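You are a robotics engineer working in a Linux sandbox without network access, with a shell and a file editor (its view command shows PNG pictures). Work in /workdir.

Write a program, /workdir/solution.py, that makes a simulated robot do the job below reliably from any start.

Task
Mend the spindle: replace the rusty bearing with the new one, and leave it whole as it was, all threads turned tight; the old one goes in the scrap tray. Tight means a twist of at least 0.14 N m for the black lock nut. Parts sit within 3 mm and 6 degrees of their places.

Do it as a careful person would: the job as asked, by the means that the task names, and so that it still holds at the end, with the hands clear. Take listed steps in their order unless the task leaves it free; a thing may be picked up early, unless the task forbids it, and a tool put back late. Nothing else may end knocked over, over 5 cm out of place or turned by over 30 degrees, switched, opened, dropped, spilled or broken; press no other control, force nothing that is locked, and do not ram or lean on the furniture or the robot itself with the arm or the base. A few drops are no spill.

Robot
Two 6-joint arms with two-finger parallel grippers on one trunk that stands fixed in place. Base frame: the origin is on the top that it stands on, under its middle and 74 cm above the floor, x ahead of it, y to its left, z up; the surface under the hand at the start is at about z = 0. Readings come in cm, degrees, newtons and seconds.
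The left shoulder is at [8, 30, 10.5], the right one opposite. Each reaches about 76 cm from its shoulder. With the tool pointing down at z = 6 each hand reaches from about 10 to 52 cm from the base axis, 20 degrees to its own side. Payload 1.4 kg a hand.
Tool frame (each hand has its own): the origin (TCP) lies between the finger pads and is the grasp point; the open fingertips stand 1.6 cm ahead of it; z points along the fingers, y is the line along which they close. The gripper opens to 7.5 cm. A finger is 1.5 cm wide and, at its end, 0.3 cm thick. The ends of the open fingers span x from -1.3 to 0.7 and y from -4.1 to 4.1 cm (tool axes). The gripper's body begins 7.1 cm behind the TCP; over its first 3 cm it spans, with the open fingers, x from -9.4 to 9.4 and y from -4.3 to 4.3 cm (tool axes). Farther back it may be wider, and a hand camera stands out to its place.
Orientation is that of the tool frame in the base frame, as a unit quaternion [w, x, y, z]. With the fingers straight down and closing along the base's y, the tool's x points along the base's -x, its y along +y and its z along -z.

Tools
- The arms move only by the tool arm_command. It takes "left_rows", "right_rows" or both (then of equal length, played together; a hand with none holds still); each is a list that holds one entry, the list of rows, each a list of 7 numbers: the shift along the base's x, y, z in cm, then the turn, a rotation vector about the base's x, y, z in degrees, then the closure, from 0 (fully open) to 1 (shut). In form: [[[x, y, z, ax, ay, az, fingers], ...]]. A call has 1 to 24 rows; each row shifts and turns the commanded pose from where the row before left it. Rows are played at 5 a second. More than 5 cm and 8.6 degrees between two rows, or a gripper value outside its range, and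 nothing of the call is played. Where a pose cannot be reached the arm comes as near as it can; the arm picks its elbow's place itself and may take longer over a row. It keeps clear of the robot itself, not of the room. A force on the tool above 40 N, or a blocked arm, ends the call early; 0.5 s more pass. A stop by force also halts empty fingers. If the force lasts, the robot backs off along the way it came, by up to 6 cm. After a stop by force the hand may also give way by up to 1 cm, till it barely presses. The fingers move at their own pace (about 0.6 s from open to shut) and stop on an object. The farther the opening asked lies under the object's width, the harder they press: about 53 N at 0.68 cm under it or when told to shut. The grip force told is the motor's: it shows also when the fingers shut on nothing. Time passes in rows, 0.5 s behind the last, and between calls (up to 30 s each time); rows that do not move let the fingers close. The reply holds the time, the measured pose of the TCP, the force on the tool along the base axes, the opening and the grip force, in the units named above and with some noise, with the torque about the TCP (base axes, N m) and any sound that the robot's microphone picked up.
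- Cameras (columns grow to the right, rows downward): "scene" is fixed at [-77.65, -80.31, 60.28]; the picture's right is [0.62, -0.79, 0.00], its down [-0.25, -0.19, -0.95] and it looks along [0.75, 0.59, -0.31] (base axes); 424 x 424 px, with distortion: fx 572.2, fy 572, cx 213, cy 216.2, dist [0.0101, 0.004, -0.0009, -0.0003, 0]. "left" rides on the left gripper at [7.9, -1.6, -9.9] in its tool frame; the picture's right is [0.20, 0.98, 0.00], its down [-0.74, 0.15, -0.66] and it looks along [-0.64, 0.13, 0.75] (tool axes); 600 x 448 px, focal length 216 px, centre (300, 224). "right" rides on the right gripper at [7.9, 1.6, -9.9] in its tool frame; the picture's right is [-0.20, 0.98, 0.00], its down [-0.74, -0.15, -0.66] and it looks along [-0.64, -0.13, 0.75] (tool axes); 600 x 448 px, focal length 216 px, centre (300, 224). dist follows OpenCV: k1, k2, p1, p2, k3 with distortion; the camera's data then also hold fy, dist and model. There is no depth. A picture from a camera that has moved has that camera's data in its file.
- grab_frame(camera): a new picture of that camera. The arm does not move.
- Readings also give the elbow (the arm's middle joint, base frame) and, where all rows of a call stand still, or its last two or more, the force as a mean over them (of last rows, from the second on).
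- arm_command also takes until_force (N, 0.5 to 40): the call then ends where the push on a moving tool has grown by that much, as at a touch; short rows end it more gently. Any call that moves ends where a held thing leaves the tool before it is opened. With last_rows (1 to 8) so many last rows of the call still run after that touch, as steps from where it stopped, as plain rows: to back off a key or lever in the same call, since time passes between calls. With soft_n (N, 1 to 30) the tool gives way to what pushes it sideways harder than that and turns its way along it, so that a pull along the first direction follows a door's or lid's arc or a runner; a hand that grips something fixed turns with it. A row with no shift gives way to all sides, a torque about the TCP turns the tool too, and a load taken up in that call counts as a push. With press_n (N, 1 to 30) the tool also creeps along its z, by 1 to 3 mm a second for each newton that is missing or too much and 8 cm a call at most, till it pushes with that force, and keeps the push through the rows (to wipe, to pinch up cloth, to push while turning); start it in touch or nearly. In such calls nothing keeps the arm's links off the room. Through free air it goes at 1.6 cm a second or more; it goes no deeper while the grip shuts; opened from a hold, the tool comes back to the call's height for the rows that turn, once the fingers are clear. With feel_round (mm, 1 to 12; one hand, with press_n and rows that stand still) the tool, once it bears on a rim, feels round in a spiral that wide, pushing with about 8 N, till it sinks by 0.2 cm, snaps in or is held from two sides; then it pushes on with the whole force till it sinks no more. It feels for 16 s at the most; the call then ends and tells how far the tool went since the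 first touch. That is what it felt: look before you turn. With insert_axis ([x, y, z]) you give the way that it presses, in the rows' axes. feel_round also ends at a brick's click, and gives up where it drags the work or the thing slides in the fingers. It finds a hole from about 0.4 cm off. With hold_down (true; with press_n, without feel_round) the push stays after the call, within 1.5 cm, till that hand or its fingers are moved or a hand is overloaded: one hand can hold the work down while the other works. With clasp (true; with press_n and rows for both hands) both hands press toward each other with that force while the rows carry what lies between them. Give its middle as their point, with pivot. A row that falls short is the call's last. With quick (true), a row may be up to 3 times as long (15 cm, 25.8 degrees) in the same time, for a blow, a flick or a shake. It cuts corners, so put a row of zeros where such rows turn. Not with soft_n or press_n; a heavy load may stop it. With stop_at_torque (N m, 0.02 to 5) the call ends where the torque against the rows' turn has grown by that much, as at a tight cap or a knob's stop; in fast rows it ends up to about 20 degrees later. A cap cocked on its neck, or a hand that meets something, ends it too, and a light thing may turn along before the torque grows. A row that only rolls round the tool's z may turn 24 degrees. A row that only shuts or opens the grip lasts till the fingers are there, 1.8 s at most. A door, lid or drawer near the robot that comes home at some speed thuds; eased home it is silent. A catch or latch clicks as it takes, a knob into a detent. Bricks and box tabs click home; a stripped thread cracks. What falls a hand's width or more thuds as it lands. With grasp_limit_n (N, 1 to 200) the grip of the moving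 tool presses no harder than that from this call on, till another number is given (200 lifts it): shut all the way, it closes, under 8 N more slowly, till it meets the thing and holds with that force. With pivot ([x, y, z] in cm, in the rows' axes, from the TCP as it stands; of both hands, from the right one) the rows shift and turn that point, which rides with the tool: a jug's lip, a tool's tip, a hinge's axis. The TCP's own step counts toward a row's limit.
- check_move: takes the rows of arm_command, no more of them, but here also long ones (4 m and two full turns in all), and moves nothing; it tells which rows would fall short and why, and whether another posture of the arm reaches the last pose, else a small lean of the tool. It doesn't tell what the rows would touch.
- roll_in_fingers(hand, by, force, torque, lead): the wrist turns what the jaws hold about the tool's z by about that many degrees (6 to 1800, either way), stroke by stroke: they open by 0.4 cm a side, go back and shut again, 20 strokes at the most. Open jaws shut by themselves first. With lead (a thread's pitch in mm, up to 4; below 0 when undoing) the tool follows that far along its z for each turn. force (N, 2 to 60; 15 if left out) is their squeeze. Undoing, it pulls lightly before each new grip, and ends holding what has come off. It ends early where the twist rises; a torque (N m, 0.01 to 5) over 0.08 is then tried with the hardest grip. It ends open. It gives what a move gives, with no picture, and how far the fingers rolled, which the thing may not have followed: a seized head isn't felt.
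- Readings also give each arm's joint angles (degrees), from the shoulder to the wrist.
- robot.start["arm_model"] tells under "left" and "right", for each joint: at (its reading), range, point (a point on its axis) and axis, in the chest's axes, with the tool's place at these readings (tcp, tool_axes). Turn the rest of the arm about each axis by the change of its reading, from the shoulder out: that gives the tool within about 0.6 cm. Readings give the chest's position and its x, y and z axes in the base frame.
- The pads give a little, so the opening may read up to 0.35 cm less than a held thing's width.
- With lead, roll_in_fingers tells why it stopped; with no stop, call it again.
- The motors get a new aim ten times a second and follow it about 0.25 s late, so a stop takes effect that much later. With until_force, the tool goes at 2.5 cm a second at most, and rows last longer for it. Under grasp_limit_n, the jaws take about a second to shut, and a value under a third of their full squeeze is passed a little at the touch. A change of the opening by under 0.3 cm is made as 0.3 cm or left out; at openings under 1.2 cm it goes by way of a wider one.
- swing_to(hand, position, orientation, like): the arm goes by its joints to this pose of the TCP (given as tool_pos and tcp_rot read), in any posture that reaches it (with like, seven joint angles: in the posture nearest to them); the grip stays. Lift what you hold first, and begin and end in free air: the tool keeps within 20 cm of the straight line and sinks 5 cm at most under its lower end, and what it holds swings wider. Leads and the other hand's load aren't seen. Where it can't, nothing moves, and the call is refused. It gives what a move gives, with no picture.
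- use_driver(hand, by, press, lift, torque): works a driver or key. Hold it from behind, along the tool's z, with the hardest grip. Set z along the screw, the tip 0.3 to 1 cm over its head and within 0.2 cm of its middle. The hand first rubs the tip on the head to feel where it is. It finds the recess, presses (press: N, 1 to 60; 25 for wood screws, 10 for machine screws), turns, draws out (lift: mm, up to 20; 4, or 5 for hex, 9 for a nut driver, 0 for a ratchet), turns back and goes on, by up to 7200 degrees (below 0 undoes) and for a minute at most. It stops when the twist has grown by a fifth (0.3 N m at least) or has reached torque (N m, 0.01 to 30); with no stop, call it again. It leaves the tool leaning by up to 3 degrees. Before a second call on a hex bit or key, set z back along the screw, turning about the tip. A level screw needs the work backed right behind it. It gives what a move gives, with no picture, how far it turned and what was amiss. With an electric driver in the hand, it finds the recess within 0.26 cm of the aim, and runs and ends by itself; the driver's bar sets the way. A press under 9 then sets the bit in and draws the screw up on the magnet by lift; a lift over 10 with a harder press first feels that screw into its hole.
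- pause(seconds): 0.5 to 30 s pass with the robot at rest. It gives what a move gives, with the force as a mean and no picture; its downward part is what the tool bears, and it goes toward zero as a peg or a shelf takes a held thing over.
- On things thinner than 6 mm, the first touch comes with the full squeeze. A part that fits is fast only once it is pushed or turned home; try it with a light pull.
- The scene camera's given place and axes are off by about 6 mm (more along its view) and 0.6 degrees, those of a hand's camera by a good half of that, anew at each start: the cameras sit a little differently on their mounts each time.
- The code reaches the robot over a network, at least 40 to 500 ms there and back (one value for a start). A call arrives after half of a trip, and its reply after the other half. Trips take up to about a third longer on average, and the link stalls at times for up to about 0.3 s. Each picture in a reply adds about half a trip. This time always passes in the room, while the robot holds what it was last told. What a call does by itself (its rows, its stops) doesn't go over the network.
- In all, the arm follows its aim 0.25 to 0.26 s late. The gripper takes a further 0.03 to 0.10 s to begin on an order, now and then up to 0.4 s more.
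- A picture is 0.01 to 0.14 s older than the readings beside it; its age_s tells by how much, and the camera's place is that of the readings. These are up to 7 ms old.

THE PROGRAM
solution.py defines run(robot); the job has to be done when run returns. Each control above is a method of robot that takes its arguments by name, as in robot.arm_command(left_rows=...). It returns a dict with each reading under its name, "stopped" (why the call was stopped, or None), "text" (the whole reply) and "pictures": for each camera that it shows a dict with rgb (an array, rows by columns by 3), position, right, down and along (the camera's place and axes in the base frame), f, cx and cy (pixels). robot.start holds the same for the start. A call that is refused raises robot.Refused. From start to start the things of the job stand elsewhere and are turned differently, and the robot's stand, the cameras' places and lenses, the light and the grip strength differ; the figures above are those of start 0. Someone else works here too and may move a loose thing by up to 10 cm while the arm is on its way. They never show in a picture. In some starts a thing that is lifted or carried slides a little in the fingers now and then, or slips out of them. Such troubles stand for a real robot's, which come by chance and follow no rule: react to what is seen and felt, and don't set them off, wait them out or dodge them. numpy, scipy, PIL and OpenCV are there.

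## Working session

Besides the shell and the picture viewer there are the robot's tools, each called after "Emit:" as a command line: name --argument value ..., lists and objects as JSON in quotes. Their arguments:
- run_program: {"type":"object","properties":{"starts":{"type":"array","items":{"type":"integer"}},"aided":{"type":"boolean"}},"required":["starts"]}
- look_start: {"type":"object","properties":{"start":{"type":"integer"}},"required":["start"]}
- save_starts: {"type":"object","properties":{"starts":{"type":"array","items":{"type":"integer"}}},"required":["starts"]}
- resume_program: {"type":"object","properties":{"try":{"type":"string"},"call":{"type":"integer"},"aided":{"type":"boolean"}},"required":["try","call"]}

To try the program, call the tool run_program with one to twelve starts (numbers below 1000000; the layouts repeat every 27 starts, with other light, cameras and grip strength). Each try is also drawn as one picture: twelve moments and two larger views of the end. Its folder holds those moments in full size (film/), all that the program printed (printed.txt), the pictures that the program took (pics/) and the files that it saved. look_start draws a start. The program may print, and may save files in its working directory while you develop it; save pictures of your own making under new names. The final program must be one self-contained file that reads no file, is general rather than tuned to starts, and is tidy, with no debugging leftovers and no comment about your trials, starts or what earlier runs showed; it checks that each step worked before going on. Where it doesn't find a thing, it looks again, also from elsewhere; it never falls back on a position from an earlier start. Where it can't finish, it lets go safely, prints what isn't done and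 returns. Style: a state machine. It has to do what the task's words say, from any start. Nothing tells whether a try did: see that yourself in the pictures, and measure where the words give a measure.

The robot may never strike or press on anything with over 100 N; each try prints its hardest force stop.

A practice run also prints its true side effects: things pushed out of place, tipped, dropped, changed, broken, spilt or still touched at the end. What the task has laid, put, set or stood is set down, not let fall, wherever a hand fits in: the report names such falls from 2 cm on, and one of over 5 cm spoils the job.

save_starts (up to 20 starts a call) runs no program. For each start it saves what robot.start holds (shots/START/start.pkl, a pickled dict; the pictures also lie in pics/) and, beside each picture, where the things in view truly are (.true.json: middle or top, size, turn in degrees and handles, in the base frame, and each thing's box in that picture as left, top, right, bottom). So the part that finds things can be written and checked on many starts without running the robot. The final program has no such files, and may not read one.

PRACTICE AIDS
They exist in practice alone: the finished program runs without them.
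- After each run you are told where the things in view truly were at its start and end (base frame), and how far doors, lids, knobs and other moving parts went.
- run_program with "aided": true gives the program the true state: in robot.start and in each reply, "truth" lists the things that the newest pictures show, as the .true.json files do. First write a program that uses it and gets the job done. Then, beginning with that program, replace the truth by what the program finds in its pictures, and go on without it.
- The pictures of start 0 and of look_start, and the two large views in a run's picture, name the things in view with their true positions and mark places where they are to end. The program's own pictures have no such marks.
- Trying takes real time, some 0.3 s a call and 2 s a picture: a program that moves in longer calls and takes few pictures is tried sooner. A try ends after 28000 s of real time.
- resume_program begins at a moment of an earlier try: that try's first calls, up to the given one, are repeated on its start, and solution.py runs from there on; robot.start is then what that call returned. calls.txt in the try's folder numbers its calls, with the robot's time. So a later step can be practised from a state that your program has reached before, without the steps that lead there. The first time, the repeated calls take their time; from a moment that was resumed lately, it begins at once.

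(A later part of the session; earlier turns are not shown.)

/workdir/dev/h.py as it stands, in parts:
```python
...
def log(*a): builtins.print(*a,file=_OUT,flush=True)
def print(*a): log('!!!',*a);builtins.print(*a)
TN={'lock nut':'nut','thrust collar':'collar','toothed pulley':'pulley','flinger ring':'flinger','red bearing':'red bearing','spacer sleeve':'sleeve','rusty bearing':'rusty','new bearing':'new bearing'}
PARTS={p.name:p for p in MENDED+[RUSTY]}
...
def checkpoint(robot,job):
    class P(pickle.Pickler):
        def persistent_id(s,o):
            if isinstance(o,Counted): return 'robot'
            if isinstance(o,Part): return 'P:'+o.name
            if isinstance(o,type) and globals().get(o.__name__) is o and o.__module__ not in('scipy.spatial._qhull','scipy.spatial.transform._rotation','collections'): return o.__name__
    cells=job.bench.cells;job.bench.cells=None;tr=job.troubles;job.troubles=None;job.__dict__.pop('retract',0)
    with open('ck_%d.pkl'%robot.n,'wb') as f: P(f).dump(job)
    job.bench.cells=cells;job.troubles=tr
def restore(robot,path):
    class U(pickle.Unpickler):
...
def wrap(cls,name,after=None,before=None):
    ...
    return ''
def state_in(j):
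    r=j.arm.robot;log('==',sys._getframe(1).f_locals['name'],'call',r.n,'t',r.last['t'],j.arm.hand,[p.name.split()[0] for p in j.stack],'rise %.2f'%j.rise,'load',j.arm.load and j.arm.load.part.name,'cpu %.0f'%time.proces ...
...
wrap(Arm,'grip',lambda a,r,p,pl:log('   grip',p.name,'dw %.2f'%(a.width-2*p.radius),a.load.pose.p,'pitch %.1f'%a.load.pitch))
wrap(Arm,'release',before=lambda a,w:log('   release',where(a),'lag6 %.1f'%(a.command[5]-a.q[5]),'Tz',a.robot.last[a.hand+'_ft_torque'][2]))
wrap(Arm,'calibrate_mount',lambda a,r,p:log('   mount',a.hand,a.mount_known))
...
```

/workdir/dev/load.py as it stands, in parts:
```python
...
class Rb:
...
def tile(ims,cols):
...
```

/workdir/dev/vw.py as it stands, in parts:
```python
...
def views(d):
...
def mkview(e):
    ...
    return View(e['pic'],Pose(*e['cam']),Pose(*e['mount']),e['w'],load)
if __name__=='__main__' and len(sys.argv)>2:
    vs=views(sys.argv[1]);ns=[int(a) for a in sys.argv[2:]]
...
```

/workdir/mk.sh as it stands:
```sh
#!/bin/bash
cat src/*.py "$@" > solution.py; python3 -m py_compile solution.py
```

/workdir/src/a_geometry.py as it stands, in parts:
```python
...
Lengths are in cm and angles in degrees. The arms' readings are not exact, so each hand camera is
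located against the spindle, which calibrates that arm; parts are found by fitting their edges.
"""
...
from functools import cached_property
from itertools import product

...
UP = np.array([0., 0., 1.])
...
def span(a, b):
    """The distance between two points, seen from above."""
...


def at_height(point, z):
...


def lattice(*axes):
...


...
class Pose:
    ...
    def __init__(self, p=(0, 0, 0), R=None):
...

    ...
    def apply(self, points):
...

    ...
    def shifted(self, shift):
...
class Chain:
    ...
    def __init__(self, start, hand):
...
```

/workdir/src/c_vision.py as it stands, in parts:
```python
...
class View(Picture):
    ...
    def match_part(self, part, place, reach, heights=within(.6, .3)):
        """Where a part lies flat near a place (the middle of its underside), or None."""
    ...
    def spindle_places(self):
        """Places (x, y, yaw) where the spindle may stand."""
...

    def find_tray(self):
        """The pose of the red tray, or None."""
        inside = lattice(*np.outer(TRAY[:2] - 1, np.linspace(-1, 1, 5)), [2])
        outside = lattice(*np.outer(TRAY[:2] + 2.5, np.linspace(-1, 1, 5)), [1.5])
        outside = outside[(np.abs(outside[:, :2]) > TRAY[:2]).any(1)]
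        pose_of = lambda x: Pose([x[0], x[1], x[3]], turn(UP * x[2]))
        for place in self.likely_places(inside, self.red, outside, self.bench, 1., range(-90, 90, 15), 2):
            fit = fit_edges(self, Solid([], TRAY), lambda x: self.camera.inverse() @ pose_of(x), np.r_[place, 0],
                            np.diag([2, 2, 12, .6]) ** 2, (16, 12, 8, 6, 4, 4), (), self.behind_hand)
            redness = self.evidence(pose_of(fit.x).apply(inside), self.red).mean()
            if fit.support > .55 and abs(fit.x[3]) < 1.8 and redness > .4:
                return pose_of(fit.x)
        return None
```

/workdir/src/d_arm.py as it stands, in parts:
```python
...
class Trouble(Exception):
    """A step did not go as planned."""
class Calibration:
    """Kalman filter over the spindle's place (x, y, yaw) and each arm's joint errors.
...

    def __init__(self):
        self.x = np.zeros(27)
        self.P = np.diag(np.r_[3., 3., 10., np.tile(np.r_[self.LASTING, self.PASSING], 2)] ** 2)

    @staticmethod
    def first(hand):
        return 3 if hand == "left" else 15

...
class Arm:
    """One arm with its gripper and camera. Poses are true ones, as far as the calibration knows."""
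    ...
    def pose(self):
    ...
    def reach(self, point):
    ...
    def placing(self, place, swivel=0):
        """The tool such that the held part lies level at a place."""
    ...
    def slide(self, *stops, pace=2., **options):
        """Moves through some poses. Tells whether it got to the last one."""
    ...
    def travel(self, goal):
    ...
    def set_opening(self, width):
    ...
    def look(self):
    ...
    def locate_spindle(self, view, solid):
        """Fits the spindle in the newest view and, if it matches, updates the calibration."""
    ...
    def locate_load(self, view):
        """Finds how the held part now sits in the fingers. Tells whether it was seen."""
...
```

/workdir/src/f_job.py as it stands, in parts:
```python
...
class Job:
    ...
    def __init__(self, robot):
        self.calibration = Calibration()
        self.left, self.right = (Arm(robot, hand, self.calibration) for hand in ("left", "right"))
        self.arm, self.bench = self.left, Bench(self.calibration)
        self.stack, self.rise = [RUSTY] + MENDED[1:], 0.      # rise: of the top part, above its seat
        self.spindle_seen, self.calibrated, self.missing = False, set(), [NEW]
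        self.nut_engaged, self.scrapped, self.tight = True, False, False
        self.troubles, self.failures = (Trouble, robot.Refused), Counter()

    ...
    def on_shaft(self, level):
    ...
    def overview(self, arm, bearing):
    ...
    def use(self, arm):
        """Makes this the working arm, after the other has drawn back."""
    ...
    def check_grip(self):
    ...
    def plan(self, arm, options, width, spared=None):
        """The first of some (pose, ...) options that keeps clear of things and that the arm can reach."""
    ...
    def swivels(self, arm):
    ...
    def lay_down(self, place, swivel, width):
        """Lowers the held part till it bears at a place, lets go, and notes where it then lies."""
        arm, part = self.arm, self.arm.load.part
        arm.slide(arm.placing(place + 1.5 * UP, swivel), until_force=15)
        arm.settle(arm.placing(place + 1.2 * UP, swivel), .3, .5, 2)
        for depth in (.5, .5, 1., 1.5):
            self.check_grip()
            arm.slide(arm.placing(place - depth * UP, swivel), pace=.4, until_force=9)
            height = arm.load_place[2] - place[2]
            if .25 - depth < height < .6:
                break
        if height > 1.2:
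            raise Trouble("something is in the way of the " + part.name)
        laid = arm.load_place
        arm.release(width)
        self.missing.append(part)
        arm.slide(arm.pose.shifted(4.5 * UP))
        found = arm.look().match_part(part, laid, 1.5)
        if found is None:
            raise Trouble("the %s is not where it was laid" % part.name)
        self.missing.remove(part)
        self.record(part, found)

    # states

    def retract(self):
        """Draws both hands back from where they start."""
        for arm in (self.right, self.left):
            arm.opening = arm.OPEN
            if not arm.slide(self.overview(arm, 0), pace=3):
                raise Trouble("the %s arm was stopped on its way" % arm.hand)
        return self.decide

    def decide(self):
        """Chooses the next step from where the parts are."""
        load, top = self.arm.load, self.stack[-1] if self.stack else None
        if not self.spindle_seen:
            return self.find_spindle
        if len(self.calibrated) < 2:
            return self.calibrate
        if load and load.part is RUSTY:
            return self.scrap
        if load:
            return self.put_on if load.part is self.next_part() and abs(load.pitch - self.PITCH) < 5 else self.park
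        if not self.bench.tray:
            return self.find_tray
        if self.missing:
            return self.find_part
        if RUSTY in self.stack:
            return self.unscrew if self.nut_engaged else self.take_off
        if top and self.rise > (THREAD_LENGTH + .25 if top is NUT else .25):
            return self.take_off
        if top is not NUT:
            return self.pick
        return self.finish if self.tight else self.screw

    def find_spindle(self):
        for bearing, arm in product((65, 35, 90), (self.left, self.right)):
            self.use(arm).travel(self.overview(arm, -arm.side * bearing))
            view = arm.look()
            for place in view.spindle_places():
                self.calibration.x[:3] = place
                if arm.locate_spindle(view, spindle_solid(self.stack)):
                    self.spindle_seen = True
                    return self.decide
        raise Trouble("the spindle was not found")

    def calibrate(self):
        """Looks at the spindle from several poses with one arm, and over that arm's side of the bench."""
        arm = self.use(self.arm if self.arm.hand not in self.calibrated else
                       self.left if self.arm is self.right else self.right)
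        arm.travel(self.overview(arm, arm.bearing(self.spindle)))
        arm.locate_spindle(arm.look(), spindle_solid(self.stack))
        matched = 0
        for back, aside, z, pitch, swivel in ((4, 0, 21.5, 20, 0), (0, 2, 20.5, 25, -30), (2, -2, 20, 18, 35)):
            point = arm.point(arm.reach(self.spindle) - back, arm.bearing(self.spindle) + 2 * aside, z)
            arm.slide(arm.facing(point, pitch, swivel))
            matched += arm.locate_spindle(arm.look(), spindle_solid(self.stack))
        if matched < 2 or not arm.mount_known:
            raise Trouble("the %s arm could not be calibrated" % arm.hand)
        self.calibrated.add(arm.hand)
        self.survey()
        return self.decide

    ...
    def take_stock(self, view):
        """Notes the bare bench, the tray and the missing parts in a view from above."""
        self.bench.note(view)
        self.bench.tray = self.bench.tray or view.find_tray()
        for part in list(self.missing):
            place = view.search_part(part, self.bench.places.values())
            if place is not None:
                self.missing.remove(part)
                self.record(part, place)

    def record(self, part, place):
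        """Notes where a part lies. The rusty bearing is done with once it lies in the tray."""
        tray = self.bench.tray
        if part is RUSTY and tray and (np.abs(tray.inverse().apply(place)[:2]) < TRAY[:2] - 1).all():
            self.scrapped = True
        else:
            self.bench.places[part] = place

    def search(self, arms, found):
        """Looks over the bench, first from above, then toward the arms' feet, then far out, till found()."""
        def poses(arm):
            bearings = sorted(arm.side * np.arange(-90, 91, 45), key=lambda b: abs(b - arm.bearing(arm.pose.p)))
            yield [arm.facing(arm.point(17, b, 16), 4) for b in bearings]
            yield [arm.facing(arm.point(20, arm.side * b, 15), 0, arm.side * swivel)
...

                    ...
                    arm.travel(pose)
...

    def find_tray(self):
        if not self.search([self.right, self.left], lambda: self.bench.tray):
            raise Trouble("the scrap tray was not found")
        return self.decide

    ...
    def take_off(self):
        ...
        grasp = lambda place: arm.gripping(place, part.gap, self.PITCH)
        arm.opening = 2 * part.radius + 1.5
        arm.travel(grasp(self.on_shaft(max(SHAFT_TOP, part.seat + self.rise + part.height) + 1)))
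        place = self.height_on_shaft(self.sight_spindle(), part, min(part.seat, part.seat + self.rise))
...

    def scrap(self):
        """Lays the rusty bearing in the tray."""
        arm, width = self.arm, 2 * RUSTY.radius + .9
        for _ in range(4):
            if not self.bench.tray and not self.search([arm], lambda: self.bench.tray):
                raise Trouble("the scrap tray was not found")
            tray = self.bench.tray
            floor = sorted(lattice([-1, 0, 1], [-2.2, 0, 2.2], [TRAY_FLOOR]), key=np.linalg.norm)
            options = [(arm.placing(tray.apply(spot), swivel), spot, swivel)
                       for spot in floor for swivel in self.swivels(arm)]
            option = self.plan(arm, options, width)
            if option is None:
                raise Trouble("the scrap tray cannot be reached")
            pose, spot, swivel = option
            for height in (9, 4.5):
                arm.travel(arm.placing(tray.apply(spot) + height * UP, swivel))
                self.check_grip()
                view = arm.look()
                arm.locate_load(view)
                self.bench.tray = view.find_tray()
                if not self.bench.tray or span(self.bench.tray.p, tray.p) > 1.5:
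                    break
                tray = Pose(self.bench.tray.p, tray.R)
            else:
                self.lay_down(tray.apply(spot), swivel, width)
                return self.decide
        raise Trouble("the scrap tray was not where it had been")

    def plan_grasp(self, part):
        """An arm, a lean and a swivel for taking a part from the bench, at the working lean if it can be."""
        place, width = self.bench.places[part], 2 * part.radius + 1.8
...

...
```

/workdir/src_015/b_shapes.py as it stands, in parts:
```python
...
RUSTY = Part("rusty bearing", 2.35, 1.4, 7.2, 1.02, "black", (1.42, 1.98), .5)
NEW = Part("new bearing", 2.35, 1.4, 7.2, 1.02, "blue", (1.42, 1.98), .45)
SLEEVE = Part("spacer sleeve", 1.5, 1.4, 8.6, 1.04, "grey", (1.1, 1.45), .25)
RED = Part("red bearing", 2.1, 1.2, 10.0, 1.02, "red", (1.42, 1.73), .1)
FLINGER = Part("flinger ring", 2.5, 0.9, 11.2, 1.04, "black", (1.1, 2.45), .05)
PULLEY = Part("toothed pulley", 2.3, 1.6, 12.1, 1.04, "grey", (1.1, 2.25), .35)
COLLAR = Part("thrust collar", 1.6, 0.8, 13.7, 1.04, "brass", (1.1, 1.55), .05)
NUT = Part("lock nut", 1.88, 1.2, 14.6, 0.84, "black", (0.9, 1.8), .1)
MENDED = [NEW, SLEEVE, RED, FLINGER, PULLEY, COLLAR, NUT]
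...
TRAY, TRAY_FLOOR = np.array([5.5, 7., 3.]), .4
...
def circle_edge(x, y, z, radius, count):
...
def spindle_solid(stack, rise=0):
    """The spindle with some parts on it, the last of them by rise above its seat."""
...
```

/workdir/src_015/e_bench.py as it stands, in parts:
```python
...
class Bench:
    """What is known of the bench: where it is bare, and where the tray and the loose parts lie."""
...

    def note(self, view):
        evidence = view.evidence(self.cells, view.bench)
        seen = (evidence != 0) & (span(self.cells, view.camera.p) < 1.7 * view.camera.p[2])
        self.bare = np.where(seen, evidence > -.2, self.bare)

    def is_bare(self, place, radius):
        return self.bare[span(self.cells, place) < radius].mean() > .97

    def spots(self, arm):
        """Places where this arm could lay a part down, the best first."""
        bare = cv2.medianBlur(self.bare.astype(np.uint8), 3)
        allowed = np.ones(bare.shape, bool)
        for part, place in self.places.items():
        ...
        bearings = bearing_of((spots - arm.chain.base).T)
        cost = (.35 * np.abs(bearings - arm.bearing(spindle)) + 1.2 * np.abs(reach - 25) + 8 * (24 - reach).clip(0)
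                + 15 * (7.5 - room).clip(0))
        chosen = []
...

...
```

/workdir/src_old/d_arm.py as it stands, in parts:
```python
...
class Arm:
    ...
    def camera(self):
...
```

View /tmp/v.png

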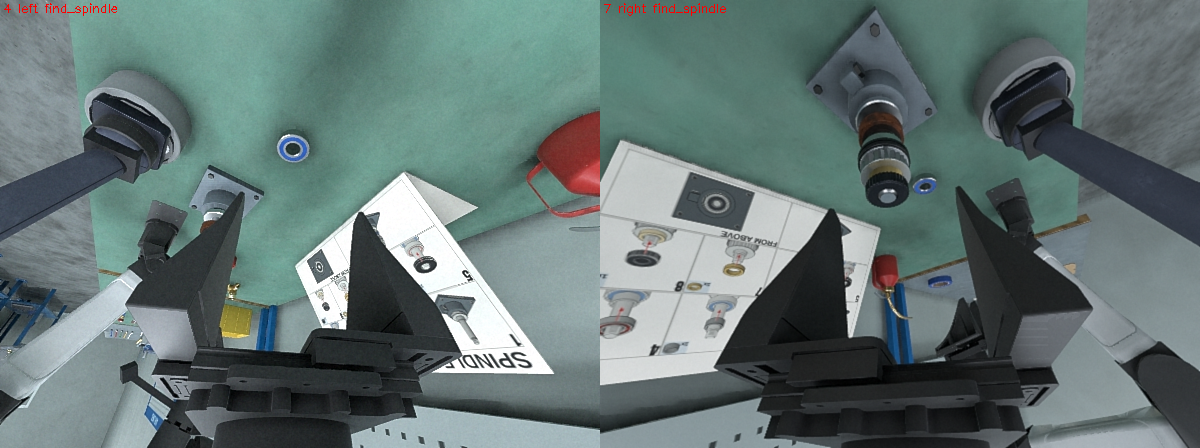

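```bash
cd /workdir && cat > dev/ed.py <<'EOF'
def sub(path, old, new, n=1):
    s=open(path).read()
    assert s.count(old)>=1, (path, old)
    assert n!=1 or s.count(old)==1, (path, old, s.count(old))
    open(path,'w').write(s.replace(old,new))
def between(path,a,b,new):
    s=open(path).read();i=s.index(a);j=s.index(b,i+1)
    open(path,'w').write(s[:i]+new+s[j:])
A='src/d_arm.py';J='src/f_job.py';V='src/c_vision.py';B='src/e_bench.py';S='src/b_shapes.py';H='dev/h.py';Gm='src/a_geometry.py'
EOF
python3 - <<'EOF'
exec(open('/workdir/dev/ed.py').read())
sub(A,'''    def __init__(self):
        self.x = np.zeros(27)
''','''    def __init__(self):
        self.restart(np.zeros(3))

    def restart(self, place):
        """Forgets everything but a guess of the spindle's place."""
        self.x = np.r_[place, np.zeros(24)]
''')
between(J,"    def retract(self):","    def decide(self):",'''    def retract(self):
        """Draws both hands back from where they start, narrow and outward, so that they hook nothing."""
        for arm in (self.right, self.left):
            arm.set_opening(1.5)
            aside = arm.pose.shifted([-2, 2.5 * arm.side, 1])
            if not arm.slide(aside, self.overview(arm, 10 * arm.side)):
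                raise Trouble("the %s arm was stopped on its way" % arm.hand)
            arm.set_opening(arm.OPEN)
        return self.decide

''')
between(J,"    def find_spindle(self):","    def calibrate(self):",'''    def find_spindle(self):
        """Looks for the spindle with either hand, from other bearings each time."""
        for _ in range(6):
            bearing, arm = next(self.lookouts)
            self.use(arm).travel(self.overview(arm, -arm.side * bearing))
            view = arm.look()
            for place in view.spindle_places():
                for _ in range(3):
                    self.calibration.restart(place)
                    if not arm.locate_spindle(view, spindle_solid(self.stack)):
                        break
                    place = self.calibration.x[:3]
                else:
                    self.spindle_seen = True
                    return self.decide
        raise Trouble("the spindle was not found")

''')
sub(J,'''        self.nut_engaged, self.scrapped''','''        self.lookouts = cycle(product((65, 40, 85, 55), (self.left, self.right)))
        self.nut_engaged, self.scrapped''')
sub(Gm,"from itertools import product","from itertools import cycle, product")
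sub(J,'''        if matched < 2 or not arm.mount_known:
''','''        if matched < 2 or not arm.mount_known:
            self.spindle_seen, self.calibrated = False, set()
''')
sub(J,"        arm.opening = 2 * part.radius + 1.5\n        arm.travel(grasp(self.on_shaft(max","""        overhang = self.stack[-2].radius - part.radius if len(self.stack) > 1 else 0
        arm.opening = 2 * part.radius + (min(1.5, 2 * overhang - .5) if overhang > .6 else 1.5)
        arm.travel(grasp(self.on_shaft(max""")
sub(S,'''"brass", (1.1, 1.55), .05)''','''"brass", (1.1, 1.55), .15)''')
sub(S,'''"black", (1.1, 2.45), .05)''','''"black", (1.1, 2.45), .1)''')
sub(S,'''"black", (0.9, 1.8), .1)''','''"black", (0.9, 1.8), .15)''')
sub(S,'''"red", (1.42, 1.73), .1)''','''"red", (1.42, 1.73), .15)''')
sub(V,'''    def find_tray(self):''','''    def is_in_tray(self, place, radius):
        """Whether the tray shows all round a place."""
        evidence = self.evidence(circle_edge(*place[:2], TRAY_FLOOR, radius, 40)[0], self.red)
        return evidence.sum() > max(5, .6 * np.abs(evidence).sum())

    def find_tray(self):''')
between(J,"    def record(self, part, place):","    def search(self",'''    def record(self, part, place, view):
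        """Notes where a part was seen to lie. The rusty bearing is done with once it lies in the tray."""
        self.missing.remove(part)
        if part is RUSTY and view.is_in_tray(place, part.radius + .7):
            self.scrapped = True
        else:
            self.bench.places[part] = place

''')
sub(J,'''                self.missing.remove(part)
                self.record(part, place)
''','''                self.record(part, place, view)
''')
sub(J,'''        found = arm.look().match_part(part, laid, 1.5)
''','''        view = arm.look()
        found = view.match_part(part, laid, 1.5)
''')
sub(J,'''        self.missing.remove(part)
        self.record(part, found)
''','''        self.record(part, found, view)
''')
between(J,"    def scrap(self):","    def plan_grasp(self",'''    def scrap(self):
        """Lays the rusty bearing in the tray, looking for the tray again on the way down."""
        arm, width = self.arm, 2 * RUSTY.radius + .9
        if not self.bench.tray and not self.search([arm], lambda: self.bench.tray):
            raise Trouble("the scrap tray was not found")
        tray = self.bench.tray
        floor = sorted(lattice([-1, 0, 1], [-2.2, 0, 2.2], [TRAY_FLOOR]), key=np.linalg.norm)
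        options = [(arm.placing(tray.apply(spot), swivel), spot, swivel) for spot in floor for swivel in self.swivels(arm)]
        option = self.plan(arm, options, width)
        if option is None:
            raise Trouble("the scrap tray cannot be reached")
        _, spot, swivel = option
        place = tray.apply(spot)
        for height in (9, 4.5):
            arm.travel(arm.placing(place + height * UP, swivel))
            self.check_grip()
            view = arm.look()
            arm.locate_load(view)
            self.bench.tray = view.find_tray() or self.bench.tray
            shift = self.bench.tray.p - tray.p
            place = at_height(tray.apply(spot) + shift, TRAY_FLOOR)
            if np.linalg.norm(shift[:2]) > 2:
                raise Trouble("the scrap tray is not where it was")
            if not view.is_in_tray(place, RUSTY.radius + 1.2):
                self.bench.tray = None
                raise Trouble("the scrap tray is not under the hand")
        self.lay_down(place, swivel, width)
        return self.decide

''')
sub(H,"job.__dict__.pop('retract',0)\n","job.__dict__.pop('retract',0);lo=job.lookouts;job.lookouts=None\n")
sub(H,"job.bench.cells=cells;job.troubles=tr\n","job.bench.cells=cells;job.troubles=tr;job.lookouts=lo\n")
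sub(H,"def state_in(j):","wrap(View,'is_in_tray',lambda v,r,p,rad:log('   in_tray',r,p,v.evidence(circle_edge(*p[:2],.4,rad,40)[0],v.red).sum(),np.abs(v.evidence(circle_edge(*p[:2],.4,rad,40)[0],v.red)).sum()))\ndef state_in(j):")
sub(H,"wrap(Arm,'release'","wrap(Arm,'spans',lambda a,r,p:r or log('   spans',p.name,a.width))\nwrap(Arm,'release'")
EOF
cat > dev/q3.py <<'EOF'
exec(open('/workdir/dev/vw.py').read().split("if __name__")[0])
ims=[]
for s in sys.argv[1:]:
    vs=views(s);n=int(s.split('start')[1])
    cal=Calibration();b=Bench(cal);rb=Rb(n%27);arm=Arm(rb,'left',cal)
    cv=[e for e in vs if e['state']=='calibrate'];cal.x=cv[-1]['x']
    for h in('left','right'):
        for e in [e for e in cv if e['hand']==h][-3:]: b.note(mkview(e))
    for e in vs:
        for t in e['truth'] or []:
            if t['name']=='new bearing' and NEW not in b.places: b.places[NEW]=at_height(t['centre'],0)
    for p in MENDED[:0:-1]: b.places[p]=b.spots(arm)[0]
    im=cv2.cvtColor((b.bare*150).astype(np.uint8),cv2.COLOR_GRAY2BGR)
    px=lambda p:(int((p[1]+70)*2),int((p[0]+15)*2))
    for p,pl in b.places.items(): cv2.circle(im,px(pl),int(p.radius*2),(255,0,0) if p is NEW else (0,0,255),1)
    cv2.circle(im,px(arm.chain.base),2,(0,255,255),-1)
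    im=cv2.resize(im[::-1,::-1],None,fx=1.6,fy=1.6);cv2.putText(im,s,(3,12),0,.4,(0,255,0),1);ims.append(im)
    for e in vs:
        if e['state']=='scrap':
            v=mkview(e);t=[t for t in e['truth'] if t['name']=='scrap tray'][0]['centre']
            ev=v.evidence(circle_edge(t[0],t[1]-.5,.4,3.5,40)[0],v.red);print(s,e['n'],'%.1f'%v.camera.p[2],ev.sum(),np.abs(ev).sum())
cv2.imwrite('/tmp/v.png',tile(ims,3))
EOF
export OMP_NUM_THREADS=1; python3 dev/q3.py 016_start{1,2,3,4,11,17,20,25} 015_start12 | tail -32
```

```text
016_start1 278 24.9 40.0 40.0
016_start1 282 18.1 40.0 40.0
016_start1 284 13.1 31.0 31.0
016_start1 287 25.1 40.0 40.0
016_start1 291 18.1 40.0 40.0
016_start1 293 13.2 32.0 32.0
016_start1 295 25.1 40.0 40.0
016_start1 299 17.9 40.0 40.0
016_start1 301 13.8 29.0 29.0
016_start1 303 25.1 40.0 40.0
016_start1 307 19.2 40.0 40.0
016_start1 309 14.1 29.0 29.0
016_start1 311 25.1 40.0 40.0
016_start1 315 19.0 40.0 40.0
016_start1 317 14.1 31.0 31.0
016_start1 323 13.6 24.0 40.0
016_start2 202 17.5 40.0 40.0
016_start2 204 12.2 31.0 31.0
016_start2 210 12.0 40.0 40.0
016_start4 217 17.9 40.0 40.0
016_start4 219 13.2 32.0 32.0
016_start4 225 12.9 22.0 40.0
016_start11 213 17.6 40.0 40.0
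016_start11 215 12.9 29.0 29.0
016_start11 221 12.8 40.0 40.0
016_start20 229 17.7 32.0 40.0
016_start20 231 12.8 24.0 38.0
016_start20 237 12.4 8.0 40.0
015_start12 230 17.5 37.0 37.0
015_start12 234 17.6 40.0 40.0
015_start12 236 13.4 26.0 26.0
015_start12 242 12.1 24.0 40.0
```

View /tmp/v.png

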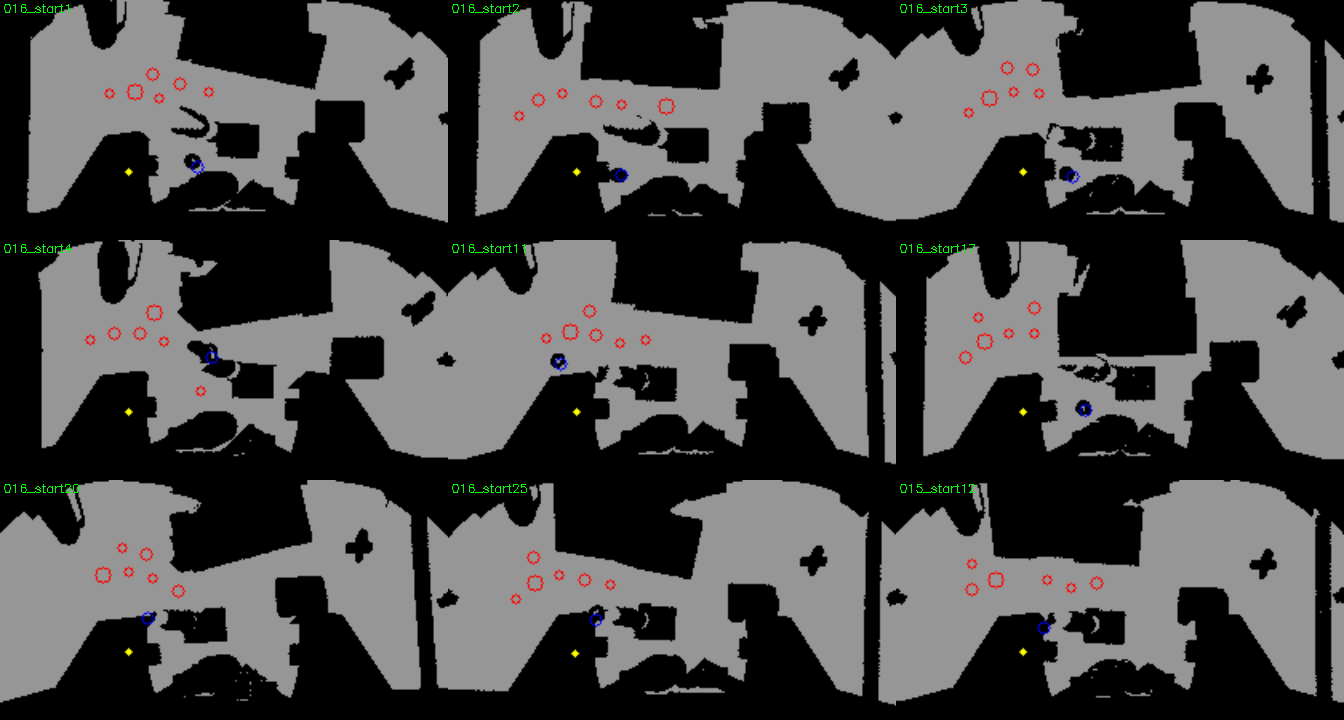

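```bash
cd /workdir && python3 - <<'EOF'
exec(open('/workdir/dev/ed.py').read())
between(V,"    def is_in_tray(self","    def find_tray(self)",'''    def is_in_tray(self, place):
        """Whether the tray shows all round the rusty bearing, were it to lie at a place."""
        ring = circle_edge(*place[:2], TRAY_FLOOR + RUSTY.height / 2, RUSTY.radius + 1.1, 40)[0]
        evidence = self.evidence(ring, self.red)
        return evidence.sum() > max(5, .45 * np.abs(evidence).sum())

''')
sub(J,"view.is_in_tray(place, part.radius + .7)","view.is_in_tray(place)")
sub(J,"view.is_in_tray(place, RUSTY.radius + 1.2)","view.is_in_tray(place)")
sub(H,"lambda v,r,p,rad:log('   in_tray',r,p,v.evidence(circle_edge(*p[:2],.4,rad,40)[0],v.red).sum(),np.abs(v.evidence(circle_edge(*p[:2],.4,rad,40)[0],v.red)).sum())","lambda v,r,p:log('   in_tray',r,p,v.evidence(circle_edge(*p[:2],1.1,3.45,40)[0],v.red).sum(),np.abs(v.evidence(circle_edge(*p[:2],1.1,3.45,40)[0],v.red)).sum())")
between(B,"    def note(self, view):","    def spots(self",'''    def note(self, view):
        near = span(self.cells, view.camera.p) < 1.7 * view.camera.p[2]
        self.bare |= near & (view.evidence(self.cells, view.bench) > 0)

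    def is_bare(self, view, place):
        """Whether a fresh view still shows nothing round a place."""
        around = span(self.cells, place) < 4
        self.bare[around] &= view.evidence(self.cells[around], view.bench) > -.2
        return self.bare[around].mean() > .97

''')
sub(J,'''            self.bench.note(view)
            if self.bench.is_bare(spot, 4):''','''            self.bench.note(view)
            if self.bench.is_bare(view, spot):''')
sub(B,'''        cost = (.35 * np.abs(bearings - arm.bearing(spindle)) + 1.2 * np.abs(reach - 25) + 8 * (24 - reach).clip(0)
                + 15 * (7.5 - room).clip(0))''','''        cost = (.15 * np.abs(bearings - arm.bearing(spindle)) + 1.2 * np.abs(reach - 25) + 8 * (24 - reach).clip(0)
                + 4 * (11 - room).clip(0) + 10 * (7 - room).clip(0))''')
sub(B,'''        bare = cv2.medianBlur(self.bare.astype(np.uint8), 3)
''','''        bare = cv2.medianBlur((self.bare | (arm.reach(self.cells) < 17)).astype(np.uint8), 3)
''')
EOF
export OMP_NUM_THREADS=1; python3 dev/q3.py 016_start{1,2,3,4,11,17,20,25} 015_start12 >/dev/null; ./mk.sh dev/h.py
```

```text
(no output)
```

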